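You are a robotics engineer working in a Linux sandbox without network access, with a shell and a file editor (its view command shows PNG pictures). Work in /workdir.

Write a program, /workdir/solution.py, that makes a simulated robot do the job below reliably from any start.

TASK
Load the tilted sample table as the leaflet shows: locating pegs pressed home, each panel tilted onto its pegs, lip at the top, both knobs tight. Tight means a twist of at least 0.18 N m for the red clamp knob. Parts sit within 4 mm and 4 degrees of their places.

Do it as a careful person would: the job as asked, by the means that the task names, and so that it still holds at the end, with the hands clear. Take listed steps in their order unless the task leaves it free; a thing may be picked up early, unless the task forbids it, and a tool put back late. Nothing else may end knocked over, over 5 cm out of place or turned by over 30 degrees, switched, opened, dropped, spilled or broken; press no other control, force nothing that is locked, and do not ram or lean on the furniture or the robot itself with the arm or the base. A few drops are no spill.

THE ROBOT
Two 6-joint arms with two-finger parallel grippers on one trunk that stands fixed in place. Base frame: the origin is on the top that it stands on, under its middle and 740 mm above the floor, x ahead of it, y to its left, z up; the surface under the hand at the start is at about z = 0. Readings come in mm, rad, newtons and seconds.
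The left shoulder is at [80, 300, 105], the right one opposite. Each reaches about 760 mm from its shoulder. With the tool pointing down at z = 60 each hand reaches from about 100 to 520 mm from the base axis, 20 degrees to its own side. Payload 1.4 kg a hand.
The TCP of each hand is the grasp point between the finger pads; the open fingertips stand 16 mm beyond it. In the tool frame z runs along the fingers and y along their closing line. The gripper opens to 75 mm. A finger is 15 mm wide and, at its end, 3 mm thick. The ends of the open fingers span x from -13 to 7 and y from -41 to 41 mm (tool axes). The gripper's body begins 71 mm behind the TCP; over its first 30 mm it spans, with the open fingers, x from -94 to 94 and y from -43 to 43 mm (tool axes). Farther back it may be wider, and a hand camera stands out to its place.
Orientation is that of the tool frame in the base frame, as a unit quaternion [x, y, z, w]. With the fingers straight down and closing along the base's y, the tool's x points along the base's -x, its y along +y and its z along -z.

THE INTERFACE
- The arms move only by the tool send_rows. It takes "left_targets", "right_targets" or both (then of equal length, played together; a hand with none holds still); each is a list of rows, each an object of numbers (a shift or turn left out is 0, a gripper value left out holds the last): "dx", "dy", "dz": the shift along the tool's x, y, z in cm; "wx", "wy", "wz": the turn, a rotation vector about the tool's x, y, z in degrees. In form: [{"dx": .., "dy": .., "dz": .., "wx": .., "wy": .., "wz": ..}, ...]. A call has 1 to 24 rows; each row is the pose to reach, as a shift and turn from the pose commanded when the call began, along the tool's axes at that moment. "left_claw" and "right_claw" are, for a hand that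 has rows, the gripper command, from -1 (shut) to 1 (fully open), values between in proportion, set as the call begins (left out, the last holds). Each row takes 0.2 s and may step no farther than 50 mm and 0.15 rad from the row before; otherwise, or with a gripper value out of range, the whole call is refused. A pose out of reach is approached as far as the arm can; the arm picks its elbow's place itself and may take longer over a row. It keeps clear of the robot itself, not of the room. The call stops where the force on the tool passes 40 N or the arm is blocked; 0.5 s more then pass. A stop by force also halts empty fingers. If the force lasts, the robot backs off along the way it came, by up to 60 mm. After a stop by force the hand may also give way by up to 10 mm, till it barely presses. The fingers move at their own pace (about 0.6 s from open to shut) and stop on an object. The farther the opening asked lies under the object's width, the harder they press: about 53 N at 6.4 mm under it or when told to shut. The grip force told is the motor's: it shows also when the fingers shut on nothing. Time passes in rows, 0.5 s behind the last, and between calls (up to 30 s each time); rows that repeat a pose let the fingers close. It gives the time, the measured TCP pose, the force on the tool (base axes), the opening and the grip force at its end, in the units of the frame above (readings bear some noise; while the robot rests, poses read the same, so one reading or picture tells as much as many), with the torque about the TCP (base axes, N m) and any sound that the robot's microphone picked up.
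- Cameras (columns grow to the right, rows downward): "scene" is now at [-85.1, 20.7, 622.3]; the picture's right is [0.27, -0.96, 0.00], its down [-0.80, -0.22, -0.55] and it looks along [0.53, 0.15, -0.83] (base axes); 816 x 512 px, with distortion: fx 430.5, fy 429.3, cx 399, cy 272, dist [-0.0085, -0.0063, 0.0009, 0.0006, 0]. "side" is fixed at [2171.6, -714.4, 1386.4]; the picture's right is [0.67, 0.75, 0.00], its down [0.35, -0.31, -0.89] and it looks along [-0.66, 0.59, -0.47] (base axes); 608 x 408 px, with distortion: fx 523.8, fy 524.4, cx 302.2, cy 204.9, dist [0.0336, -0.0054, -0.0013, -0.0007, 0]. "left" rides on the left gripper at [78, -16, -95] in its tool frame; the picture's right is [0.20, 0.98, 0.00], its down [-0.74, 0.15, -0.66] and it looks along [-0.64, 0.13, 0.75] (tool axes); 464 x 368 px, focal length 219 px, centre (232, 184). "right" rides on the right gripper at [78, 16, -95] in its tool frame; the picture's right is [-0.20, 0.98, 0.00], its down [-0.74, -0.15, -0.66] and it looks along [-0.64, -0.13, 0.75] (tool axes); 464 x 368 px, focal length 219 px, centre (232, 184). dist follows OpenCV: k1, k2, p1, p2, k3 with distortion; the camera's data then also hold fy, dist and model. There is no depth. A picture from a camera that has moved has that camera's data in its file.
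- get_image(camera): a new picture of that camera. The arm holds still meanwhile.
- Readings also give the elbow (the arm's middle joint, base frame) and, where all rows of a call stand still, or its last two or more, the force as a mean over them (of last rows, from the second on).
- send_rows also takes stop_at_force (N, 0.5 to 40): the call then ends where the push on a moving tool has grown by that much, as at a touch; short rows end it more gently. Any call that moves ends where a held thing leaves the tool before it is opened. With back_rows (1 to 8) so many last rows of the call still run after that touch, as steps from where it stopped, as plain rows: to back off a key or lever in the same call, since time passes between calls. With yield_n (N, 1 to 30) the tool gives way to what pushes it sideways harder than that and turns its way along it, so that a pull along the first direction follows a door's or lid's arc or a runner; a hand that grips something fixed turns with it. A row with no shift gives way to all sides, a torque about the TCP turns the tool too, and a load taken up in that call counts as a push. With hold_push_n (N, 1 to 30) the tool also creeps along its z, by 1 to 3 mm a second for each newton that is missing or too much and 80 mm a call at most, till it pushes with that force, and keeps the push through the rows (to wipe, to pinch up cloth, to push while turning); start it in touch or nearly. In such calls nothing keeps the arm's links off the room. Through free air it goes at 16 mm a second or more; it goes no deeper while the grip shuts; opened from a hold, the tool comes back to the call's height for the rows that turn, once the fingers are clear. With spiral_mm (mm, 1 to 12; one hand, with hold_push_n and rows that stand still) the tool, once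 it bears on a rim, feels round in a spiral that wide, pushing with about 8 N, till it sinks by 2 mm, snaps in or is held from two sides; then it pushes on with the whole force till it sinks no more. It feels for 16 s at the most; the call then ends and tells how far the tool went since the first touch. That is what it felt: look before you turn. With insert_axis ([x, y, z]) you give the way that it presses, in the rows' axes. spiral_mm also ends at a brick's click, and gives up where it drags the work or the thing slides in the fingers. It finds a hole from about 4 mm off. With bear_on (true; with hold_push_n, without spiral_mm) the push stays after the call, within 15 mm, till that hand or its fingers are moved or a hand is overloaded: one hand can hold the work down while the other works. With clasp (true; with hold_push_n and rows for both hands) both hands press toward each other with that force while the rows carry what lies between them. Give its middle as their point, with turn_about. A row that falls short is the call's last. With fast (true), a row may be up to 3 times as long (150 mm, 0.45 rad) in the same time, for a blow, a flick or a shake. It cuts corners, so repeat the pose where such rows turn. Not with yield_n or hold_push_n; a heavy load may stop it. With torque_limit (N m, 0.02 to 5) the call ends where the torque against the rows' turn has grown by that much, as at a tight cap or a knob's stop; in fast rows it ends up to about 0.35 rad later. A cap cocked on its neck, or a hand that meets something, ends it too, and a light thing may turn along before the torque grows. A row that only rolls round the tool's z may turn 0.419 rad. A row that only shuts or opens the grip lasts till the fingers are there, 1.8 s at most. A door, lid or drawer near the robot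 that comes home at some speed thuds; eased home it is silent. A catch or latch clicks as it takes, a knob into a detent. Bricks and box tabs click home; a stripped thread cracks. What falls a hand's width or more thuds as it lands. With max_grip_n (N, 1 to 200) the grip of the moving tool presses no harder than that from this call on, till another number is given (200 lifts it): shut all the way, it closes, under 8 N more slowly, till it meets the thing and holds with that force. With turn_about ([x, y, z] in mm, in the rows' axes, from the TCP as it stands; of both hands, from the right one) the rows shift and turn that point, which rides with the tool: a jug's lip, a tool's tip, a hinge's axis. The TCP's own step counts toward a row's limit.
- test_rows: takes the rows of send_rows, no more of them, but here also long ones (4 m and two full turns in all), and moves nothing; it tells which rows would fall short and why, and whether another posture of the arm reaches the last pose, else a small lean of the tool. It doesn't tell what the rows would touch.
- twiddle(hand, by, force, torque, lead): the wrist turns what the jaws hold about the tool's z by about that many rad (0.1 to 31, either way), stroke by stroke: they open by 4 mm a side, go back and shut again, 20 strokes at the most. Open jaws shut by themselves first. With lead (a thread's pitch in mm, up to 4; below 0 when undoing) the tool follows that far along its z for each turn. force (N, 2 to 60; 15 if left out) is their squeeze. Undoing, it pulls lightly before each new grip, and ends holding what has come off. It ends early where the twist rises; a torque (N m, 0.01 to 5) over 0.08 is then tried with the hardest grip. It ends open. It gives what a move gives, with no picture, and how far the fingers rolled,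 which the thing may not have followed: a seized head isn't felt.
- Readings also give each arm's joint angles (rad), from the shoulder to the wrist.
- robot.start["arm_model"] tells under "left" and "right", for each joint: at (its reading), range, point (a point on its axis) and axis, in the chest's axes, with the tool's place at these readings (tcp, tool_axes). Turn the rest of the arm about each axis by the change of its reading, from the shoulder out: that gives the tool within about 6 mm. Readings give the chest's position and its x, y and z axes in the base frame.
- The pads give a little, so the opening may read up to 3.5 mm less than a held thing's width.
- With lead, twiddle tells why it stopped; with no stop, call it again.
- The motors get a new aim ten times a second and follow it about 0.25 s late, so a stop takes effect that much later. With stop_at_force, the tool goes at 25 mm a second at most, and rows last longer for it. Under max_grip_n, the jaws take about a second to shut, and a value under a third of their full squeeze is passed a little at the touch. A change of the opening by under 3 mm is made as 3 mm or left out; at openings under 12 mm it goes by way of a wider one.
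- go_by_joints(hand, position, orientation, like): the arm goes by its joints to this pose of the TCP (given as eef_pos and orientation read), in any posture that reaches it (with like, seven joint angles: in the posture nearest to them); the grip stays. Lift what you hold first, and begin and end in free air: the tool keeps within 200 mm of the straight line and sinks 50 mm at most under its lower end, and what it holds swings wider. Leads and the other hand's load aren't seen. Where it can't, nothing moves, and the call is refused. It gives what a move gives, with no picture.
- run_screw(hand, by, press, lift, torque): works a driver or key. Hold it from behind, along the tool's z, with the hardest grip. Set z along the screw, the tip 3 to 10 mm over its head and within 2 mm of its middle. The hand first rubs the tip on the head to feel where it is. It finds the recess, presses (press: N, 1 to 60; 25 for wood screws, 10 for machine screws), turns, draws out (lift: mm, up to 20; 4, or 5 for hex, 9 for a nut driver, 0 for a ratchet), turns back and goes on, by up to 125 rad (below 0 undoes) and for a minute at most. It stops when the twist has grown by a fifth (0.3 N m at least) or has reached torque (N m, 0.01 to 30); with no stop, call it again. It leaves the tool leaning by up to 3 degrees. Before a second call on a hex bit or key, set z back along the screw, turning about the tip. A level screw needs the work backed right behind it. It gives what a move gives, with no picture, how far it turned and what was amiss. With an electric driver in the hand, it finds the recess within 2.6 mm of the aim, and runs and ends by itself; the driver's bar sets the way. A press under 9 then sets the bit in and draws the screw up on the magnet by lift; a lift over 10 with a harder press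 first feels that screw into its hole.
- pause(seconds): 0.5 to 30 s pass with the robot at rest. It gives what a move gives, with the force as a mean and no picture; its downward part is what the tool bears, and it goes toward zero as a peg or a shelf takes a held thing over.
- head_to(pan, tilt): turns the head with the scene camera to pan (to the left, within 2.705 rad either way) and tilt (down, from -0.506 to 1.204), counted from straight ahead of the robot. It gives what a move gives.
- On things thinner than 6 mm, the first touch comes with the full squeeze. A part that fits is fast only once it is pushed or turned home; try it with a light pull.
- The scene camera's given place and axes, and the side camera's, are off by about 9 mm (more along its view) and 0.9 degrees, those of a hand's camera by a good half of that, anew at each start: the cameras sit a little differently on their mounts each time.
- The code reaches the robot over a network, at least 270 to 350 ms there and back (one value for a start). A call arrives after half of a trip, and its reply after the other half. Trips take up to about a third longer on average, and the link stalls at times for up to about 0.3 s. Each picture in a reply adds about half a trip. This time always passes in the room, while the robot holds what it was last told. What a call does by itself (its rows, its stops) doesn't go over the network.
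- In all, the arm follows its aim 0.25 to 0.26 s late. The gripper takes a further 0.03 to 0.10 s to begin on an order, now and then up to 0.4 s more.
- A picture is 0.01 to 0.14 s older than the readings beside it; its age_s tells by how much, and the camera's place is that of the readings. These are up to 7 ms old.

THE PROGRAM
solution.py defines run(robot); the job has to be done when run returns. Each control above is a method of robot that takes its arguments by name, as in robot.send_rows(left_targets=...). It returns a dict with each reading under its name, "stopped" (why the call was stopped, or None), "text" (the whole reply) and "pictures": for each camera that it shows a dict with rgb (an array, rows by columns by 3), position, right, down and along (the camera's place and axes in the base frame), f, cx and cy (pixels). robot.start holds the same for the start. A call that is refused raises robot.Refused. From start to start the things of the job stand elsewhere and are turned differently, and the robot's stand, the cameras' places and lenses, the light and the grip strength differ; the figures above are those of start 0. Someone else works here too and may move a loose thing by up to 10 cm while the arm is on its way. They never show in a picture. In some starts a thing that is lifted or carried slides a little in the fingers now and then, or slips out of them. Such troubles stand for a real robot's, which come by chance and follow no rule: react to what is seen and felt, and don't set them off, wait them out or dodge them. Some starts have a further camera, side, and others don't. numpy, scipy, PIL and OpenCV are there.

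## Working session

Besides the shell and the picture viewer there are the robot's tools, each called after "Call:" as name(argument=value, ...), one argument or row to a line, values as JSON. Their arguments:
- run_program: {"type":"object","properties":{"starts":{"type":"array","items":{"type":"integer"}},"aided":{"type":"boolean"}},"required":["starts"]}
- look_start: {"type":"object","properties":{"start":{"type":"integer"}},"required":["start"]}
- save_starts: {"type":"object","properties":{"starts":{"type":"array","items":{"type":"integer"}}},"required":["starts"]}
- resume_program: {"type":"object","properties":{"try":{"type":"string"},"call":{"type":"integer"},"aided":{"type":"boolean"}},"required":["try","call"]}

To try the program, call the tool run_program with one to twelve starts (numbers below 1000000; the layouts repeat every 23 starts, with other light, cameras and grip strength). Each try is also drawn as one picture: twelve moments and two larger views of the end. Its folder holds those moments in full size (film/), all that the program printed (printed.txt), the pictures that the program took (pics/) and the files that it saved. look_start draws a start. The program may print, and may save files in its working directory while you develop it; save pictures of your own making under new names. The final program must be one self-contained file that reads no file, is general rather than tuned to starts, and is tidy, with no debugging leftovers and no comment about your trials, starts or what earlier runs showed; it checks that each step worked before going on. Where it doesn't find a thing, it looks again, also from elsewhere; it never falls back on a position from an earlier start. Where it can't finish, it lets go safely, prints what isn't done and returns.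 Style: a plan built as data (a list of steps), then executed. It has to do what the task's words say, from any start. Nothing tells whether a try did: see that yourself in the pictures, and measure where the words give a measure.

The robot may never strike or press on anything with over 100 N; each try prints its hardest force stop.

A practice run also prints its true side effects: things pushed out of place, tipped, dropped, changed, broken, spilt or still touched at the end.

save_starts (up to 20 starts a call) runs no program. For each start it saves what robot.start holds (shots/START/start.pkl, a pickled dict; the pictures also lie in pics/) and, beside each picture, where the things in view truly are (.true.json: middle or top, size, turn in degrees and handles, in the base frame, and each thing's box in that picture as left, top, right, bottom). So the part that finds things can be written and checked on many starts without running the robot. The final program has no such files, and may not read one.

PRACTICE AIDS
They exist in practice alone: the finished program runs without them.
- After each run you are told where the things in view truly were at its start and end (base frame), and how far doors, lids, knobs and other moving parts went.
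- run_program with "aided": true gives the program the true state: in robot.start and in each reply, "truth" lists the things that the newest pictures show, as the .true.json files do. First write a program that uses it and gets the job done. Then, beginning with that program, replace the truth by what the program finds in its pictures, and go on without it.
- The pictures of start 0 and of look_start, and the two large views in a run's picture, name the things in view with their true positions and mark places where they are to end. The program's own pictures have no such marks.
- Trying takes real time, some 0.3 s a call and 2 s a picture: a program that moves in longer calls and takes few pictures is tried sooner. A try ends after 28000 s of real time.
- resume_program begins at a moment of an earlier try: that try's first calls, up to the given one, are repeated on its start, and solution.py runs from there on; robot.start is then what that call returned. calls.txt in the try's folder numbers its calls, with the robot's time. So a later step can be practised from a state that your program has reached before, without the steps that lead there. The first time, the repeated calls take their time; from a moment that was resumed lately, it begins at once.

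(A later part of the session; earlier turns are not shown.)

```bash
cd /workdir && cat src/f_hands.py
```

```text
# ---------------------------------------------------------------- taking and holding

SNUG = 8.0    # how much nearer than the rest of the arm the fingers may come to a thing
AROUND = np.arange(0, 360, 10) * DEG


def rate(arm, ways, cost=0.0, ignore=(), gap=7.0, thorough=False, **outfit):
    """The cost of each way, a row of tool poses: infinite where it is out of reach or not free."""
    joints = arm.solve(ways)
    room = leeway(joints).min(-1)
    body = body_balls(arm.hand)
    height = (ways[..., Z, :3] @ body[:, :3].T + ways[..., Z, 3:] - body[:, 3]).min((1, 2))
    cost = np.where((room > 0.035) & (height > gap), cost + 0.08 / np.maximum(room, 0.035), np.inf)
    cost = cost + 0.1 * np.nan_to_num(norm((joints[:, 0] - arm.joints()) * JOINT_COST, axis=-1))
    order, rated = np.argsort(cost)[:min(np.isfinite(cost).sum(), 900)], np.full(len(cost), np.inf)
    for start in range(0, len(order), 30):
        batch = order[start:start + 30]
        if cost[batch[0]] > rated.min() and not thorough:
            break
        gaps = arm.clearance(joints[batch].reshape(-1, 6), ignore, snug=SNUG, **outfit).reshape(len(batch), -1).min(-1)
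        rated[batch] = np.where(gaps >= gap, cost[batch] + 0.015 * np.maximum(18 - gaps, 0) ** 2, np.inf)
    return rated


def cheapest(costs, trouble):
    if not len(costs) or np.isinf(np.min(costs)):
        raise Setback(trouble)
    return int(np.argmin(costs))


def through(tools, *exits):
    """The ways that lead along the fingers into the tool poses, and out by the exits."""
    return np.stack([tools @ shift(z=-55), tools @ shift(z=-20), tools, *exits], 1)


@dataclass
class Grasp:
    """Ways to take a thing, as tool poses in the thing's frame, and what each costs."""
    ways: np.ndarray
    cost: np.ndarray
    opening: float
    width: float
    square: np.ndarray = None    # the tool poses once the thing hangs in the fingers

    def rate(self, arm, thing, *ignore):
        return rate(arm, thing.pose @ self.ways, self.cost, [thing, *ignore], opening=self.opening)

    def best(self, arm, thing):
        return cheapest(self.rate(arm, thing), f'the {arm.hand} hand cannot get at the {thing.kind}')

    def way(self, arm, thing):
        return thing.pose @ self.ways[self.best(arm, thing)]


def from_above(height, depth, leans, opening, width, wanted=0.0):
    """Grasps of a round thing from its top, the TCP short of a height on its axis by depth."""
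    yaw, lean = grid(AROUND, np.array(leans) * DEG)
    tools = shift(z=height) @ pointing(yaw, lean) @ shift(z=-depth)
    return Grasp(through(tools, shift(z=35) @ tools), 3 * np.abs(lean - wanted * DEG), opening, width)


def from_the_side(height, yaws, leans, slants, opening, width):
    """Grasps of a lying peg across its axis, at a height along that."""
    yaw, lean, slant = grid(*(np.array(angles) * DEG for angles in (yaws, leans, slants)))
    tools = turn(X, slant) @ pointing(yaw, lean) @ shift(z=-9)
    ways = shift(z=height) @ turn(Y, -np.pi / 2) @ through(tools, shift(z=35) @ tools)
    return Grasp(ways, 2 * np.abs(lean) + 3 * np.abs(slant), opening, width)


PEG_BY_HEAD = from_above(16, 9, [0], 40, 2 * HEAD_RADIUS)
PEG_TO_LAY = from_above(14, 8, range(-35, 36, 5), 40, 2 * HEAD_RADIUS, wanted=-35)
PEG_BY_SIDE = from_the_side(HEAD / 2, [0, 180], range(-30, 46, 15), range(-24, 25, 8), 32, 2 * HEAD_RADIUS)
PEG_BY_PIN = from_the_side(-9.5, [180], [0], [0], 26, 2 * PIN_RADIUS)
KNOB_BY_CAP = from_above(KNOB - 9, 8, [0], 52, 2 * CAP_RADIUS + 1.5)
KNOB_TO_MOVE = from_above(KNOB - 8, 8, range(0, 51, 5), 52, 2 * CAP_RADIUS + 1.5)


def by_the_lip():
    """Grasps of a panel's lip. Where the fingers come askew, the panel swings square as it is lifted."""
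    along, lean, flip, skew = grid([-32, -16, 0, 16, 32], np.arange(-30, 46, 15) * DEG, [0, np.pi], np.arange(0, 46, 5) * DEG)
    low = 4.5 + 6 * np.abs(np.sin(lean)) + 7 * np.sin(skew)
    tips = shift(along, PANEL[Y] - SHEET / 2, low)
    back = pointing(flip, lean) @ shift(z=-FINGERTIP)
    askew = shift(0, (LIP - low) / 2 * np.sin(skew) * np.cos(skew), (LIP - low) / 2 * np.sin(skew) ** 2) @ turn(X, skew)
    tools, square, pivot = tips @ askew @ back, tips @ back, shift(0, REST_BOX[0][Y], -SHEET)
    swung = [shift(*(place(pivot @ turn(X, share * skew) @ inv(pivot) @ square) - place(tools)).T) @ tools for share in (0.5, 1)]
    cost = 6 * skew + 1.5 * np.abs(lean) + np.abs(along) / 40
    return Grasp(through(tools, *swung, shift(z=20) @ swung[1] @ shift(z=-25)), cost, 24, SHEET, square)


PANEL_BY_LIP = by_the_lip()


def close_in(arm, way, opening):
    """Go the last stretch of a way, which brings the open fingers around a thing."""
    arm.must(arm.line(way[1], opening))
    arm.settle(way[1], depth=0.3)
    arm.must(arm.line(way[2], pace=0.3))
    if arm.settle(way[2], depth=0.6) > 6:
        arm.line(way[0])
        raise Setback('the fingers were held up on their way in')


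def seize(arm, thing, width):
    """Shut the fingers on a round thing, which they bring square and into their middle."""
    opening = arm.width()
    if abs(arm.grip(0) - width + 1.2) > 3:
        arm.grip(opening)
        arm.line(arm.pose() @ shift(z=-45))
        raise Setback(f'the fingers missed the {thing.kind}')
    arm.cell.things.remove(thing)
    pose = inv(arm.pose()) @ thing.pose
    thing.pose = shift(pose[X, 3], 0, pose[Z, 3]) @ turn(Y, np.arctan2(pose[X, Z], pose[Z, Z]))
    arm.held, arm.held_width = thing, arm.width()


def approach(arm, thing, grasp):
    """Bring the open fingers around a loose thing, after a look from close by; gives the chosen way and its number."""
    park(arm.cell.other(arm))
    way = grasp.way(arm, thing)
    for _ in range(3):
        arm.go(way[0], FULL_OPENING)
        if thing not in look(arm):
            raise Setback(f'the {thing.kind} is not where it was seen')
        best = grasp.best(arm, thing)
        way = thing.pose @ grasp.ways[best]
        off = to_vector(inv(arm.pose()) @ way[0])
        if norm(off[:3]) < 12 and norm(off[3:]) < 0.3:
            close_in(arm, way, grasp.opening)
            return best, way
    raise Setback(f'the {thing.kind} does not keep still')


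def take(arm, thing, grasp):
    _, way = approach(arm, thing, grasp)
    seize(arm, thing, grasp.width)
    arm.line(way[3])
    check_hold(arm)


def take_panel(arm, panel, grasp):
    """Pinch a panel's lip and lift that end till the panel hangs square in the fingers."""
    best, way = approach(arm, panel, grasp)
    print('lip', list(map(int, np.unravel_index(best, (5, 6, 2, 10)))), to_vector(inv(way[2]) @ arm.pose())[:3], end=' ')
    print('w', arm.grip(0, 15), end=' ')
    arm.cell.things.remove(panel)
    for pose in way[3:5] if norm(place(way[4] - way[2])) > 1 else []:
        arm.line(pose, pace=0.3)
        print(arm.width(), end=' ')
    panel.pose = inv(grasp.square[best])
    arm.held, arm.held_width = panel, arm.grip(0)
    arm.line(way[5])
    print(arm.held_width, arm.width())
    check_hold(arm)


def check_hold(arm, view=None):
    """Make sure that what was held is still there: by the fingers' width or, for a thin sheet, by sight."""
    if arm.width() < arm.held_width - 1.5 or arm.held.kind in PANELS and not refit_held(arm, view or View(arm)):
        kind, arm.held, arm.cell.lost_at = arm.held.kind, None, place(arm.pose())[:2]
        raise Setback(f'the {kind} slipped from the {arm.hand} hand')


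def let_go(arm, opening, back=45):
    """Open the fingers and draw them back; gives the thing, with its pose in the base frame."""
    thing, arm.held = arm.held, None
    thing.pose = arm.pose() @ thing.pose
    arm.grip(opening)
    arm.line(arm.pose() @ shift(z=-back))
    return thing


def resting_poses(thing):
    """Poses in which a held thing may be let go on the bench, those it then takes, and their cost."""
    xs, ys = np.arange(130, 400, 35.0), np.arange(-420, 430, 35.0)
    if thing.kind != 'peg':
        x, y, yaw = grid(xs, ys, AROUND[::3])
        return (shift(x, y, SHEET * (thing.kind in PANELS)) @ turn(Z, yaw),) * 2 + (0 * x,)
    x, y, yaw, slope, spin = grid(xs, ys, AROUND[::3], np.array([0, 10, 20, 30, 43]) * DEG, [0, np.pi])
    height = np.maximum(HEAD_RADIUS * np.cos(slope), PIN * np.sin(slope) + PIN_RADIUS * np.cos(slope))
    flat = shift(x, y, HEAD_RADIUS) @ turn(Z, yaw) @ turn(Y, np.pi / 2)
    return shift(z=height - HEAD_RADIUS) @ flat @ turn(Y, -slope) @ turn(Z, spin), flat, 5 * slope


def put_down(arm, taker=None, grasp=None):
    """Lay a held thing on a free spot of the bench, one at which the taker has a grasp of it."""
    cell, thing = arm.cell, arm.held
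    park(cell.other(arm))
    poses, after, cost = resting_poses(thing)
    outline = carry(after, thing.extent())
    room = np.min([box_distance(obstacle, outline).min(-1) for _, obstacle in cell.obstacles()], 0)
    cost = np.where(room > 25, cost + 20 / np.clip(room, 25, 70) + norm(place(poses) - place(arm.pose()), axis=-1) / 400, np.inf)
    ways = shift(z=[45, 12, 0.5]) @ (poses @ inv(thing.pose))[:, None]
    if taker:
        handy = grasp.ways[np.argsort(grasp.cost, kind='stable')[:min(36, np.isfinite(grasp.cost).sum()):6]]
        ease = np.max([leeway(taker.solve(after[:, None] @ way)).min(-1) for way in handy], 0)
        cost = np.where(ease > 0.15, cost + 0.1 / np.maximum(ease, 0.15), np.inf)
    cost = rate(arm, ways, cost, gap=5, thorough=bool(taker), opening=arm.width() + 14)
    if taker:
        cost = np.min([rate(taker, after[:, None] @ way, cost, [arm], 8, opening=grasp.opening + 16) for way in handy], 0)
    way = ways[cheapest(cost, f'no free spot for the {thing.kind}')]
    arm.go(way[0])
    check_hold(arm)
    arm.line(way[1])
    arm.line(way[2], pace=0.3)
    cell.things.append(thing)
    let_go(arm, arm.width() + 16, 50)
    if thing.kind == 'peg':
        thing.pose = lying(thing.middle() * [1, 1, 0] + [0, 0, HEAD_RADIUS], np.arctan2(*thing.pose[1::-1, Z]))
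    thing.seen_from = np.inf
    arm.grip(FULL_OPENING)
    look(arm)
    print('put', thing.kind, thing.middle().round())


SLIPS = [shift(x, 0, z) @ turn(Y, angle * DEG) for x, z, angle in itertools.product((0, -4, 4), (0, 4, 8), (0, -7, 7, -14, 14))]


def refit_held(arm, view):
    """Measure anew how a thing sits in the fingers; tells whether it shows there."""
    tool, thing, image = view.tool(), arm.held, view.rgb
    if thing.kind in PANELS:
        edges, doubt = panel_edges, [8, 4, 4, 0.04, 0.08, 0.02]
    else:
        edges, doubt = contour(HEAD_BODY), [2, 0.5, 2, 1e-3, 0.03, 1e-3]
    if thing.kind == 'knob':
        edges, image = contour(CAP_BODY, -1), 2 * (image[..., 0] - image[..., 1])

    def fit_from(slip):
        return view.fit(edges, tool @ slip @ thing.pose, doubt, (7, 5, 3, 2, 2), image)

    fit = fit_from(np.eye(4))
    if fit.share < 0.66:
        slid = max(map(fit_from, SLIPS), key=lambda fit: fit.support)
        print('SLIP?', round(slid.support / max(fit.support, 1), 2), end=' ')
        fit = slid if slid.support > (1.1 if thing.kind in PANELS else 1.6) * fit.support else fit
    print('held', fit.agreeing, round(fit.share, 2), (to_vector(inv(tool @ thing.pose) @ fit.pose) * [1, 1, 1, 57, 57, 57]).round(1), end=' ')
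    if fit.share > 0.5:
        thing.pose = inv(tool) @ fit.pose
    view.hide(thing, tool)
    return fit.share > 0.5


def hand_over(giver):
    """Pass a peg, held by its pin, to the other hand, which takes it by the head."""
    cell, peg = giver.cell, giver.held
    taker = cell.other(giver)
    grasp = Grasp(through(shift(z=16) @ pointing(np.array([0.5, -0.5]) * np.pi, 0) @ shift(z=-9)), np.zeros(2), 44, 2 * HEAD_RADIUS)
    x, y, z, yaw, pitch, roll = grid([150, 200, 250], [-60, 0, 60], [60, 100, 140], AROUND[::2],
                                     np.arange(0, 91, 15) * DEG, AROUND[::2])
    tools = shift(x, y, z) @ pointing(yaw, pitch, roll)
    cost = np.where(leeway(giver.solve(tools)) > 0.25, z / 100, np.inf)
    tools, cost = tools[np.isfinite(cost)], cost[np.isfinite(cost)]
    cost = np.min([rate(taker, tools[:, None] @ peg.pose @ way, cost, [giver], 20, True) for way in grasp.ways], 0)
    giver.go(tools[cheapest(rate(giver, tools[:, None], cost, gap=25), 'no room to hand the peg over')])
    check_hold(giver)
    refit_held(giver, View(giver))
    in_hand, giver.held = peg.pose, None
    peg.pose = giver.pose() @ in_hand
    cell.things.append(peg)
    try:
        taker.go(grasp.way(taker, peg)[0], FULL_OPENING)
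        fit = View(taker).fit(contour(HEAD_BODY), peg.pose, [3, 3, 3, 1e-3, 1e-3, 1e-3], (8, 6, 4, 3, 2))
        print('handover', fit.agreeing, round(fit.share, 2), to_vector(inv(peg.pose) @ fit.pose)[:3])
        if fit.share < 0.6:
            raise Setback('the peg does not show in the other hand')
        peg.pose = fit.pose
        close_in(taker, grasp.way(taker, peg), grasp.opening)
        seize(taker, peg, grasp.width)
    except Setback:
        cell.things.remove(peg)
        peg.pose, giver.held = in_hand, peg
        raise
    giver.grip(40)
    taker.line(taker.pose() @ shift(z=-45))
    check_hold(taker)
```

```bash
cd /workdir && cat src/g_jobs.py src/h_plan.py
```

```text
# ---------------------------------------------------------------- the steps of the job

def table_from(view):
    """The table's pose as a close view shows it, with the pegs that are in it as further marks."""
    cell = view.arm.cell
    pegs = [thing for thing in cell.loaded.values() if thing.kind == 'peg']
    for thing in cell.loaded.values():
        if thing not in pegs:
            view.hide(thing, cell.table())

    def edges(eye):
        bare = table_edges(eye)
        for peg in pegs:
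            bare = bare.only(norm(bare.points - place(peg.pose), axis=-1) > HEAD_RADIUS)
        return Edges.join([bare] + [contour(carry(peg.pose, HEAD_BODY), 0, 16)(eye) for peg in pegs])

    fits = [view.fit(edges, cell.table(), [3, 3, 3, 0.01, 0.01, 0.01], reaches) for reaches in ((5, 3, 2, 2), (12, 9, 6, 4, 3, 2, 2))]
    fit = max(fits, key=lambda fit: fit.support)
    print('table', fit.agreeing, round(fit.share, 2), to_vector(inv(cell.table()) @ fit.pose)[:3].round(1), end=' ')
    return fit.pose if fit.agreeing >= 12 and fit.share > 0.6 else cell.table()


def seatings(table, seat, in_hand, rolls=AROUND):
    """The ways that bring a held round thing down the table's normal to its seat."""
    return (table @ seat @ turn(Z, rolls))[:, None] @ shift(z=[50, 18, 0]) @ inv(in_hand)


def aim_at(arm, seat, rolls=AROUND):
    """Bring a held round thing before its seat and look at both; gives the pose that it is to have."""
    cell, thing = arm.cell, arm.held
    park(cell.other(arm))
    ways = seatings(cell.table(), seat, thing.pose, rolls)
    best = cheapest(rate(arm, ways, 0, ['table'], opening=arm.width() + 24), f'no way to the seat of the {thing.kind}')
    arm.go(ways[best, 0])
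    check_hold(arm)
    view = View(arm)
    refit_held(arm, view)
    return table_from(view) @ seat @ turn(Z, rolls[best])


def over_home(arm, home):
    """Where a held thing is, seen from its home."""
    return carry(inv(home), place(arm.pose() @ arm.held.pose))


def bear_down(arm, home, forces, rolls=0.0):
    """Push a held thing toward its home with one force after the other, keeping it square."""
    in_hand, (x, y, z) = arm.held.pose, over_home(arm, home)
    square = arm.solve(home @ shift(x, y, z) @ turn(Z, rolls) @ inv(in_hand))
    square -= arm.misreading(square, arm.heading)
    return arm.send(square + arm.strain(np.outer(forces, -home[:3, Z]), place(in_hand)), learn=0)


TAPS = np.vstack([np.zeros((4, 3)), circle(1.5, count=5), circle(2.8, count=7)])[:, :2]


def taps(arm, home, entry):
    """Set a held thing down again and again around its seat; gives the height at which it comes to bear."""
    drift = np.zeros(2)
    for k, offset in enumerate(TAPS):
        over, under = (home @ shift(*offset - drift, entry + z) @ inv(arm.held.pose) for z in (10, -8))
        arm.line(over, learn=0)
        arm.line(under, pace=0.13, learn=0)
        drift += 0.3 * (over_home(arm, home)[:2] - offset)
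        print(f'{k}:', *over_home(arm, home).round(1), end=' ')
        bear_down(arm, home, [6, 9, 9])
        check_hold(arm)
        print('>', over_home(arm, home)[Z].round(1), end='; ')
        yield over_home(arm, home)[Z]


def press_home(arm, home):
    """Push ever harder on a peg in its hole; tells whether it went home."""
    for force in (18, 25, 32):
        heard = bear_down(arm, home, [force - 6, force, force, force]).get('heard', '')
        print(force, over_home(arm, home).round(1), heard, end=' ')
        if 'snap' in heard:
            break
    bear_down(arm, home, [force / 2, 0, 0])
    print(arm.hand, over_home(arm, home).round(1))
    return 'snap' in heard or over_home(arm, home)[Z] < -2


def press_peg(arm, name, seat):
    for _ in range(2):
        home = aim_at(arm, seat)
        if any(height < PIN - 5.5 for height in taps(arm, home, PIN)) and press_home(arm, home):
            let_go(arm, 44)
            arm.cell.loaded[name] = Thing('peg', seat)
            return
        arm.line(home @ shift(z=45) @ inv(arm.held.pose), learn=0)
    raise Setback(f'{name} did not go home')


def easiest(options):
    """Of several (arm, thing, grasp), the one that is simplest to carry out, or None."""
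    costs = [grasp.rate(arm, thing, arm.cell.other(arm)).min() for arm, thing, grasp in options]
    return options[int(np.argmin(costs))] if np.isfinite(costs).any() else None


STEADY_REACH = 560.0    # beyond this an arm sets a pin down too unsteadily


def holder(cell):
    return next((arm for arm in cell.arms if arm.held), None)


def fetch_peg(cell, able):
    """Get a peg, by its head, into one of the hands that can set it."""
    for _ in range(3):
        pegs = fetchable(cell, 'peg')
        standing, flat = ([peg for peg in pegs if peg.upright() == upright] for upright in (True, False))
        if option := easiest([(arm, peg, PEG_BY_HEAD) for arm in able for peg in standing]):
            return take(*option)
        if option := easiest([(cell.other(arm), peg, PEG_BY_PIN) for arm in able for peg in flat]):
            take(*option)
            return hand_over(option[0])
        option = (easiest([(arm, peg, PEG_BY_SIDE) for arm in cell.arms for peg in flat])
                  or easiest([(arm, peg, PEG_TO_LAY) for arm in cell.arms for peg in standing]))
        if not option:
            break
        take(*option)
        put_down(option[0], option[0] if cell.other(option[0]) in able else cell.other(option[0]), PEG_BY_PIN)
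    raise Setback('no peg can be taken')


def set_peg(cell, hole):
    """Fetch a locating peg and press it home in a hole, counted from the left."""
    seat = shift(HOLES[hole - 1])
    ways = seatings(cell.table(), seat, inv(PEG_BY_HEAD.ways[0, 2]))
    fetch_peg(cell, [arm for arm in cell.arms if np.isfinite(rate(arm, ways, 0, ['table', cell.other(arm)]).min())
                     and norm((place(cell.table() @ seat) - foot(arm.hand))[:2]) < STEADY_REACH])
    press_peg(holder(cell), f'peg {hole}', seat)


LOWER_EDGE = shift(0, -PANEL[Y], -SHEET)


def raised(up, out, tilt):
    """A panel's pose, seen from its home, with the lower edge up the slope and out from the plate."""
    return LOWER_EDGE @ shift(0, up, out) @ turn(X, np.asarray(tilt) * DEG) @ inv(LOWER_EDGE)


LAYING = raised([26, 16, 14, -7, -6], [42, 12, -3, -3, -2], [12, 12, 12, 12, -1.5])


def panel_seat(kind):
    return shift(SLOT_PITCH * (PANELS.index(kind) - 1), HEAD_RADIUS + PANEL[Y], SHEET)


def off_home(home, pose):
    """How a panel's lower edge lies off its home: a shift in mm and a turn in degrees."""
    return to_vector(inv(home @ LOWER_EDGE) @ pose @ LOWER_EDGE) / [1, 1, 1, DEG, DEG, DEG]


def tilt_in(arm, seat):
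    """Stand a held panel on its pegs and tilt it onto the plate; tells whether it lies in its slot."""
    panel, view = arm.held, View(arm)
    check_hold(arm, view)
    way = table_from(view) @ seat @ LAYING @ inv(panel.pose)
    for goal, within in zip(way, (3, 1.5)):
        arm.line(goal, pace=0.3)
        arm.settle(goal, within, depth=0.3, about=panel.pose @ LOWER_EDGE, lever=60)
        print(off_home(arm.cell.table() @ seat, arm.pose() @ panel.pose).round(1), end=' ')
    for goal in way[2:]:
        arm.line(goal, pace=0.2, learn=0)
    view = View(arm)
    shows = refit_held(arm, view)
    off = off_home(table_from(view) @ seat, view.tool() @ panel.pose)
    print('flat', off.round(1))
    return shows and np.all(np.abs(off) < [4.5, 4, 4, 3, 3, 3])


def stays_put(arm, seat):
    """Let a panel go in its slot and look at it; where it lies amiss, lift it out again."""
    in_hand, panel = arm.held.pose, let_go(arm, 32, 50)
    arm.grip(FULL_OPENING)
    view = View(arm)
    fit = fit_panel(view, panel.pose, view.free, [4, 4, 4, 0.04, 0.04, 0.04])
    view.hide(Thing(panel.kind, fit.pose), np.eye(4))
    home = table_from(view) @ seat
    print('final', fit.agreeing, round(fit.share, 2), off_home(home, fit.pose).round(1))
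    if fit.share < 0.6 or np.all(np.abs(off_home(home, fit.pose)) < [3.8, 3.5, 3.5, 2.5, 2.5, 2.5]):
        return True
    close_in(arm, through(fit.pose[None] @ inv(in_hand))[0], PANEL_BY_LIP.opening)
    panel.pose, arm.held, arm.held_width = in_hand, panel, arm.grip(0)
    return False


def lay_panel(arm):
    cell, panel = arm.cell, arm.held
    seat = panel_seat(panel.kind)
    park(cell.other(arm))
    arm.go(cell.table() @ seat @ LAYING[0] @ inv(panel.pose))
    for _ in range(4):
        if tilt_in(arm, seat) and stays_put(arm, seat):
            cell.loaded[panel.kind] = Thing(panel.kind, seat)
            return
        for pose in LAYING[1::-1]:
            arm.line(cell.table() @ seat @ pose @ inv(panel.pose), pace=0.3, learn=0)
    raise Setback(f'the {panel.kind} panel does not go into its slot')


def load_panel(cell, kind):
    """Fetch a panel by its lip and tilt it onto its pegs, by way of the bench where no one arm can do both."""
    ways = (cell.table() @ panel_seat(kind) @ np.array([*LAYING[:2], np.eye(4)]))[None] @ PANEL_BY_LIP.square[:, None]
    grasps = {arm: replace(PANEL_BY_LIP, cost=rate(arm, ways, PANEL_BY_LIP.cost, [cell.other(arm)], 5, True, opening=24))
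              for arm in cell.arms}
    for _ in range(3):
        panel = fetchable(cell, kind)[0]
        if option := easiest([(arm, panel, grasp) for arm, grasp in grasps.items()]):
            take_panel(*option)
            return lay_panel(option[0])
        option = easiest([(arm, panel, PANEL_BY_LIP) for arm in cell.arms])
        if not option:
            break
        taker = min(cell.arms, key=lambda arm: np.mean(np.minimum(grasps[arm].cost, 10)))
        take_panel(*option)
        put_down(option[0], taker, grasps[taker])
    raise Setback(f'the {kind} panel cannot be taken')


KNOB_IN_HAND = inv(KNOB_BY_CAP.ways[0, 2])
THREAD, PITCH = 7.5, 1.2         # how far a knob runs down its stud, and how far in one turn
TIGHT = 0.3                      # the twist to be felt, in N m, with a margin over the 0.18 asked for
ROLL_STIFFNESS = 8.5             # of the whole arm, in N m per rad
BRISKLY = {'pace': 2.2, 'fast': True}


def knob_seat(stud):
    """Where a knob sits when its thread has just caught."""
    return shift(*STUDS[stud - 1], SHEET + THREAD)


def stroke(arm, stud):
    """The rolls about a stud, in clockwise order, through which an arm can turn a knob in one go."""
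    cell = arm.cell
    ways = seatings(cell.table(), knob_seat(stud), KNOB_IN_HAND)
    wrist = SIDE[arm.hand] * np.nan_to_num(arm.solve(ways[:, 2])[:, 5], nan=np.pi)
    costs = rate(arm, ways, 0, ['table', f'knob {stud}', cell.other(arm)], thorough=True, opening=56)
    order = np.argsort(wrist)
    runs = [list(run) for free, run in itertools.groupby(order, lambda k: costs[k] < 1.5 and abs(wrist[k]) < 1.3) if free]
    return np.unwrap(AROUND[max(runs, key=len, default=[])])


def catches(arm, home):
    """Give a knob that bears on its stud a part of a turn; tells whether the thread then holds it against a light pull."""
    bear_down(arm, home, np.full(9, 7), np.maximum(-0.08 * np.arange(1, 10), -0.64))
    low = over_home(arm, home)
    arm.line(home @ shift(*low + [0, 0, 13]) @ turn(Z, -0.64) @ inv(arm.held.pose), pace=0.3, learn=0)
    print('rise', (over_home(arm, home) - low)[Z].round(1), end='; ')
    check_hold(arm)
    return over_home(arm, home)[Z] - low[Z] < 7


def thread_on(arm, stud):
    rolls = stroke(arm, stud)
    for _ in range(2):
        home = aim_at(arm, knob_seat(stud), rolls[len(rolls) // 2 - 3:][:2])
        if any(catches(arm, home) for _ in taps(arm, home, 0)):
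            arm.line(home @ turn(Z, -0.64) @ inv(arm.held.pose), pace=0.3, learn=0)
            let_go(arm, 50)
            arm.cell.loaded[f'knob {stud}'] = Thing('knob', knob_seat(stud))
            return
        arm.line(home @ shift(z=45) @ inv(arm.held.pose), learn=0)
    raise Setback('the knob does not catch on its stud')


def start_knob(cell, stud):
    """Fetch a knob and start it on a stud, counted from the left."""
    spans = {arm: len(stroke(arm, stud)) for arm in cell.arms}
    able = [arm for arm in cell.arms if spans[arm] >= max(7, max(spans.values()) - 3)]
    for _ in range(3):
        knobs = fetchable(cell, 'knob')
        if option := easiest([(arm, knob, KNOB_BY_CAP) for arm in able for knob in knobs]):
            take(*option)
            return thread_on(option[0], stud)
        option = easiest([(arm, knob, KNOB_TO_MOVE) for arm in cell.arms for knob in knobs])
        if not option or not able:
            break
        take(*option)
        put_down(option[0], option[0] if option[0] in able else able[0], KNOB_BY_CAP)
    raise Setback('no knob can be taken')


def twist(arm, goal):
    """The twist that the fingers bear at the end of a stroke, from the motors' torque and from how far the tool trails."""
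    pose = arm.pose()
    told = -np.dot(arm.read('moment'), pose[:3, Z]) - 0.08
    trailed = ROLL_STIFFNESS * (to_vector(inv(pose) @ goal)[5] - 0.007)
    print(f'({told:.2f} {trailed:.2f})' if told + trailed > 0.15 else '.', end=' ')
    return (told + 2 * trailed) / 3


def turn_knob(arm, poses, squeeze):
    """One stroke through tool poses; gives the twist at its end, or None where it was cut short."""
    arm.settle(poses[0], 2.5)
    if abs(arm.grip(0, squeeze) - KNOB_BY_CAP.width) > 3.5:
        raise Setback('the fingers missed the knob')
    reply = arm.follow(arm.solve(poses[1:]), learn=0, **(BRISKLY if len(poses) > 4 else {'pace': 0.5}))
    felt = None if reply['stopped'] else twist(arm, poses[-1])
    arm.grip(44)
    return felt


def tighten_knob(cell, stud):
    """Run a knob down stroke by stroke. The squeeze is so light that the fingers slip on it once it is tight."""
    knob = cell.loaded[f'knob {stud}']
    arm = max(cell.arms, key=lambda arm: len(stroke(arm, stud)) - norm(place(arm.pose() - cell.table() @ knob.pose)) / 60)
    rolls = stroke(arm, stud)
    at = len(rolls) // 2
    park(cell.other(arm))
    arm.go(seatings(cell.table(), knob.pose, KNOB_IN_HAND, rolls)[at, 0], FULL_OPENING)
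    table = table_from(View(arm))
    close_in(arm, seatings(table, knob.pose, KNOB_IN_HAND, rolls)[at], 44)
    squeeze, resists = 25, False
    for _ in range(60):
        poses = seatings(table, knob.pose, KNOB_IN_HAND, rolls)[:, 2]
        first, last = (len(rolls) // 2 - 2, len(rolls) // 2 + 1) if resists else (0, len(rolls) - 1)
        at = np.argmin(norm(poses[:, :3, X] - arm.pose()[:3, X], axis=-1))
        arm.must(arm.follow(arm.solve(poses[np.linspace(at, first, abs(at - first) + 1).astype(int)]), **BRISKLY))
        felt = turn_knob(arm, poses[first:last + 1], squeeze)
        if resists and felt is not None and felt > TIGHT:
            print('tight', squeeze, knob.pose[Z, 3].round(1))
            return arm.line(arm.pose() @ shift(z=-50))
        squeeze += 8 * (resists and felt is not None and felt > 0.12)
        resists = felt is None or felt > 0.12
        knob.pose[Z, 3] = max(knob.pose[Z, 3] - PITCH * (rolls[first] - rolls[last]) / (2 * np.pi), SHEET)
    raise Setback('the knob does not get tight')


# ---------------------------------------------------------------- the plan

@dataclass
class Step:
    title: str
    action: object
    arguments: tuple = ()


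PLAN = [
    Step('study the table with the left hand', study_table, ('left',)),
    Step('survey the left of the bench', survey, ('left',)),
    Step('study the table with the right hand', study_table, ('right',)),
    Step('survey the right of the bench', survey, ('right',)),
    Step('find all parts', take_stock),
    *[Step(f'press peg {hole} home', set_peg, (hole,)) for hole in (6, 5, 4, 3, 2, 1)],
    *[Step(f'tilt the {kind} panel onto its pegs', load_panel, (kind,)) for kind in PANELS],
    Step('start the left knob', start_knob, (1,)),
    Step('tighten the left knob', tighten_knob, (1,)),
    Step('start the right knob', start_knob, (2,)),
    Step('tighten the right knob', tighten_knob, (2,)),
]
TRIES = 5


def back_off(arm):
    """Draw an arm back from whatever it is close to."""
    if not arm.held and arm.width() < 44:
        arm.grip(44)
    if arm.clearance(arm.joints()).min() < 15:
        ways = np.array([arm.pose() @ shift(z=-40), shift(z=40) @ arm.pose()])
        joints = arm.solve(ways)
        gaps = np.where(leeway(joints) > 0, arm.clearance(np.nan_to_num(joints)), -np.inf)
        arm.line(ways[np.argmax(gaps + [10, 0])], pace=0.3)


def free_hands(cell):
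    """Get both arms clear and lay down what they hold."""
    for action in (back_off, lambda arm: arm.held and put_down(arm)):
        for arm in cell.arms:
            try:
                action(arm)
            except (Setback, cell.robot.Refused) as trouble:
                print(f'While freeing the {arm.hand} hand: {trouble}.')


def carry_out(cell, step):
    """Do a step, starting it afresh after a setback; tells whether it got done."""
    for _ in range(TRIES):
        try:
            step.action(cell, *step.arguments)
            return True
        except (Setback, cell.robot.Refused) as trouble:
            print(f'Setback in "{step.title}": {trouble}.')
            free_hands(cell)
            if holder(cell):
                break
    return False


def withdraw(cell):
    for arm in cell.arms:
        park(arm)


def run(robot):
    cell = Cell(robot)
    undone = list(itertools.dropwhile(lambda step: carry_out(cell, step), PLAN))
    carry_out(cell, Step('withdraw the arms', withdraw))
    print('Not done: ' + '; '.join(step.title for step in undone) + '.' if undone else 'The table is loaded.')
```

```bash
cd /workdir && cat build.py exp/full.py devtail.py; cat ed.py summ.py calls.py show.py replay.py dev.py
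```

```text
"""build.py final | build.py EXPERIMENT.py [RUN CALL]"""
import sys,glob,pickle
src=''.join(open(f).read() for f in sorted(glob.glob('/workdir/src/*.py')))
if sys.argv[1]=='final':
    open('/workdir/solution.py','w').write(src.rstrip()+'\n')
else:
    res='None'
    if len(sys.argv)>2:
        d=pickle.load(open((glob.glob(f'/workdir/runs/{sys.argv[2]}/log.pkl') or glob.glob(f'/workdir/runs/{sys.argv[2]}*/log.pkl'))[0],'rb'));n=int(sys.argv[3])
        res=repr((n,d['ck'][n][1] if n in d['ck'] else d['end']))
    open('/workdir/solution.py','w').write(src+open('/workdir/devtail.py').read()+'\n'+open(sys.argv[1]).read()+f'\n_RESUME = {res}\n')
def experiment(cell):
    first = getattr(cell, 'step', 0)
    if not hasattr(cell, 'lost_at'): cell.lost_at = (300, 0); first = 14
    for k, step in list(enumerate(PLAN))[first:]:
        cell.step = k; mark(cell, step.title)
        if k == 5: print(cell.table_place, cell.leaflet_front, [(t.kind[:3], t.middle().round().tolist()) for t in cell.things])
        if not carry_out(cell, step):
            print('NOT DONE', step.title); break
    else: print('ALL DONE', cell.reading['time'])
    carry_out(cell, Step('withdraw', withdraw))
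    print('setbacks:', [l[11:].strip()[:70] for l in _OUT if l.startswith(('Setback', 'While'))], 'NOT DONE' if any('NOT DONE' in l for l in _OUT) else 'DONE')

# ================= development harness (not part of the final program)
import pickle as _pk, traceback as _tb, time as _time
np.set_printoptions(suppress=True, precision=2, linewidth=200)
class _Rec:
    def __init__(s, robot, n=0):
        s.r = robot; s.start = robot.start; s.log = [('start', {}, robot.start)]; s.Refused = robot.Refused; s.n = n; s.truth = {}
    def __getattr__(s, name):
        f = getattr(s.r, name)
        def g(**kw):
            try: r = f(**kw)
            except s.Refused as e: print('REFUSED', s.n, e); raise
            s.n += 1; s.log.append((name, kw, r)); return r
        return g
_VIEWS = []
_vinit = View.__init__
def _vi(self, arm, *a, **k):
    _vinit(self, arm, *a, **k); self.call = arm.cell.robot.n; _VIEWS.append(self)
View.__init__ = _vi
def _freeze(cell):
    r = cell.robot; cell.robot = None
    rd = cell.reading; cell.reading = {k: v for k, v in rd.items() if k != 'pictures'}
    try: return _dumps(cell)
    finally: cell.robot = r; cell.reading = rd
def _pack(o, memo):
    if id(o) in memo: return ('ref', memo[id(o)])
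    if type(o).__name__ in globals() and globals()[type(o).__name__] is type(o) and type(o).__module__ == Cell.__module__:
        memo[id(o)] = len(memo)
        return ('obj', type(o).__name__, {k: _pack(v, memo) for k, v in o.__dict__.items()})
    if isinstance(o, (list, tuple)): return (type(o).__name__, [_pack(v, memo) for v in o])
    if isinstance(o, dict): return ('dict', {k: _pack(v, memo) for k, v in o.items()})
    return ('val', o)
def _unpack(p, memo):
    if p[0] == 'ref': return memo[p[1]]
    if p[0] == 'obj':
        o = object.__new__(globals()[p[1]]); memo.append(o)
        for k, v in p[2].items(): o.__dict__[k] = _unpack(v, memo)
        return o
    if p[0] == 'list': return [_unpack(v, memo) for v in p[1]]
    if p[0] == 'tuple': return tuple(_unpack(v, memo) for v in p[1])
    if p[0] == 'dict': return {k: _unpack(v, memo) for k, v in p[1].items()}
    return p[1]
def _dumps(o): return _pk.dumps(_pack(o, {}))
def _loads(b): return _unpack(_pk.loads(b), [])
_CK = {}; _T0 = _time.time()
def mark(cell, tag):
    _CK[cell.robot.n] = (tag, _freeze(cell)); print(f'--- {tag} call {cell.robot.n} t {cell.reading["time"]} real {_time.time() - _T0:.0f}')
def _finish(rec, cell):
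    views = [dict(call=v.call, hand=v.arm.hand, read=v.read, heading=v.heading, opening=v.opening) for v in _VIEWS]
    _pk.dump(dict(log=rec.log, ck=_CK, views=views, end=_freeze(cell) if cell else None, first=rec.n - len(rec.log) + 1), open('log.pkl', 'wb'))
_OUT = []
_print = print
def print(*a, end='\n'):
    _OUT.append(' '.join(map(str, a)) + end)
    if _ECHO: _print(*a, end=end)
_ECHO = True
def run(robot):
    global _ECHO
    _ECHO = False
    t0 = _time.process_time(); cell = None
    rec = _Rec(robot, _RESUME[0] if _RESUME else 0)
    try:
        if _RESUME:
            cell = _loads(_RESUME[1]); cell.robot = rec
        else:
            cell = Cell(rec)
        experiment(cell)
    except Exception:
        print(_tb.format_exc()[-1500:])
    _finish(rec, cell)
    open('out.txt', 'w').write(''.join(_OUT))
    _print(''.join(_OUT[-1:])[-_TAIL:])
    _print('calls', rec.n, 'pictures', len(_VIEWS), 'cpu', round(_time.process_time() - t0, 1))
_TAIL = 400
def sub(f,a,b,n=1):
    s=open(f).read();assert s.count(a)>=1,(f,a);open(f,'w').write(s.replace(a,b) if n==0 else s.replace(a,b,n))
def cut(f,start,end,new):
    s=open(f).read();i=s.index(start);j=len(s) if end is None else s.index(end,i+1);open(f,'w').write(s[:i]+new+s[j:])
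A,B,C,DT,D,E,F,G,H=['/workdir/src/'+n+'.py' for n in 'a_geometry b_robot c_camera d_table d_things e_cell f_hands g_jobs h_plan'.split()]
"""summ.py RUN: one line a start"""
import glob,sys,re
for f in sorted(glob.glob(f'/workdir/runs/{int(sys.argv[1]):03d}_*/out.txt'),key=lambda f:int(re.findall(r'start(\d+)',f)[0])):
    s=open(f).read();parts=re.split(r'--- ',s)[1:];o=[]
    for p in parts:
        h=p.split('\n')[0]
        if 'peg' in h[:10]: o.append('p%d'%len(re.findall(r'\d+: ',p))+'h'*p.count('handover')+'r'*p.count('put '))
        elif 'tilt' in h: o.append('P%d'%p.count('flat')+'r'*p.count('put '))
        elif 'start the' in h: o.append('k%d'%p.count('rise')+'r'*p.count('put '))
        elif 'tighten' in h: o.append('t'+(re.findall(r'tight (\d+)',p) or ['?'])[0])
    print(f.split('/')[3],' '.join(o),'| slip?',s.count('SLIP?'),'|',re.findall(r'real (\d+)',s)[-1],re.findall(r'ALL DONE \d+|NOT DONE.*',s))
    for l in re.findall(r'(?:Setback in|While|REFUSED|Traceback|\w*Error).*',s): print('     ',l[:170])
"""calls.py RUN a b"""
from dev import *
d=load(sys.argv[1])
for c in range(int(sys.argv[2]),int(sys.argv[3])+1):
    n,kw,r=entry(d,c)
    if 'time' not in r: print(c,n,kw);continue
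    h='left' if 'left_targets' in kw or kw.get('hand')=='left' else 'right'
    extra=[l for l in r['text'].split('\n') if not l.startswith(('left_','right_','chest','head pan','time')) and 'joints allow' not in l]
    print(c,n,h[0],r['time'],len(kw.get(h+'_targets',[])),{k:(np.round(v,2).tolist() if not isinstance(v,str) else v) for k,v in kw.items() if 'targets' not in k},r[h+'_eef_pos'],'F',r[h+'_ft_force'],r.get(h+'_mean force',''),'w',r[h+'_gripper_width'],extra)
"""show.py RUN first last [scale]: the pictures of a run"""
from dev import *
d=load(sys.argv[1]);vs=d['views'][int(sys.argv[2]):(int(sys.argv[3]) or None)];s=float(sys.argv[4]) if len(sys.argv)>4 else 1
ims=[up(entry(d,v['call'])[2]['pictures'][v['hand']]['rgb'],s) for v in vs]
save('a',montage(ims,min(len(ims),int(1900/464/s)),[f"{v['call']}{v['hand'][0]}" for v in vs]))
"""replay(run, upto): the run's own program on its logged replies, stopping before call upto+1; gives (namespace, cell, traceback frames)"""
import pickle,glob,sys,numpy as np
class Halt(BaseException): pass
def replay(run,upto,start=None,source=None):
    a=str(run).split('_');folder=glob.glob(f'/workdir/runs/{int(a[0]):03d}_start'+(a[1] if len(a)>1 else '*'))[0]
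    d=pickle.load(open(folder+'/log.pkl','rb'));ns={'__name__':'prog'}
    import types;m=types.ModuleType('prog');sys.modules['prog']=m;ns=m.__dict__
    exec(compile(source or open(folder+'/solution.py').read(),'prog','exec'),ns)
    ck=max(k for k in d['ck'] if k<=upto) if start is None else start
    class R:
        class Refused(Exception): pass
        n=ck
        def __getattr__(s,name):
            def g(**kw):
                if s.n>=upto: s.last=(name,kw);raise Halt()
                s.n+=1;e=d['log'][s.n-d['first']];assert e[0]==name,(s.n,e[0],name);return e[2]
            return g
    cell=ns['_loads'](d['ck'][ck][1]);cell.robot=R();ns['_ECHO']=False
    try: ns['experiment'](cell)
    except Halt:
        tb=sys.exc_info()[2];fr=[]
        while tb: fr.append(tb.tb_frame);tb=tb.tb_next
        return ns,cell,{f.f_code.co_name:f.f_locals for f in fr}
"""offline access to the program's names and to logged runs"""
import glob,pickle,sys,os
from tools import *
exec(compile(''.join(open(f).read() for f in sorted(glob.glob('/workdir/src/*.py')))+open('/workdir/devtail.py').read(),'prog','exec'))
class Fake:
    Refused=RuntimeError
    def __init__(s,start): s.start=start;s.n=0;s.next=None
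    def get_image(s,camera): return s.next
def rundir(run):
    a=str(run).split('_');return glob.glob(f'/workdir/runs/{int(a[0]):03d}_start'+(a[1] if len(a)>1 else '*'))[0]
def load(run): return pickle.load(open(rundir(run)+'/log.pkl','rb'))
def cell_of(d,call=None):
    c=_loads(d['end'] if call is None else d['ck'][call][1]);c.robot=Fake(None)
    for a in c.arms:
        if not hasattr(a,'stand'): a.stand=np.zeros(6)
    return c
def entry(d,call): return d['log'][call-d['first']]
def reading_at(d,call):
    while 'time' not in entry(d,call)[2]: call-=1
    return entry(d,call)[2]
def view_of(d,cell,v):
    if isinstance(v,int): v=[w for w in d['views'] if w['call']==v][0]
    arm=getattr(cell,v['hand']);arm.heading=v['heading'];cell.reading=reading_at(d,v['call'])
    cell.robot.next=entry(d,v['call'])[2];cell.robot.n=v['call'];w=View(arm);_VIEWS.clear();w.raw=cell.robot.next['pictures'][v['hand']]['rgb'];w.truth=cell.robot.next.get('truth');return w
def dots(view,pts,s=2,col=(255,0,0),im=None,mask=False):
    if im is None:
        im=view.raw.copy()
        if mask: im[view.free==0]//=2
        im=up(im,s)
    pts=np.asarray(pts,float).reshape(-1,3);seen=carry(inv(view.camera()),pts)
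    for p in (view.flatten(seen[seen[:,2]>10])+.5)*s-.5:
        if abs(p).max()<5000: cv2.circle(im,(int(round(p[0])),int(round(p[1]))),0 if s<2 else 1,col,-1)
    return im
def recal(d,n=17):
    """the logged study of the table, done again with the present code"""
    c=cell_of(d)
    vs=[view_of(d,c,v) for v in d['views'][:n]]
    fits=[v.fit(table_edges,c.table(),[30]*3+[.1]*3,(5,3,2,2)) for v in vs]
    S_=[(v.arm,Sighting.of(v,f)) for v,f in zip(vs,fits) if f.share>.7 and f.agreeing>=70]
    for a in c.arms: a.sightings=[s for b,s in S_ if b is a]
    c.misfits=calibrate(c);return c
def truth_pose(t):
    M=shift(*t['centre'])@turn(2,t['yaw']*DEG)
    return M
def true_table(c): return shift(332+50*round((c.table_place[0]-332)/50),50*round(c.table_place[1]/50),63.5)@turn(Z,-np.pi/2)@turn(X,47*DEG)
```

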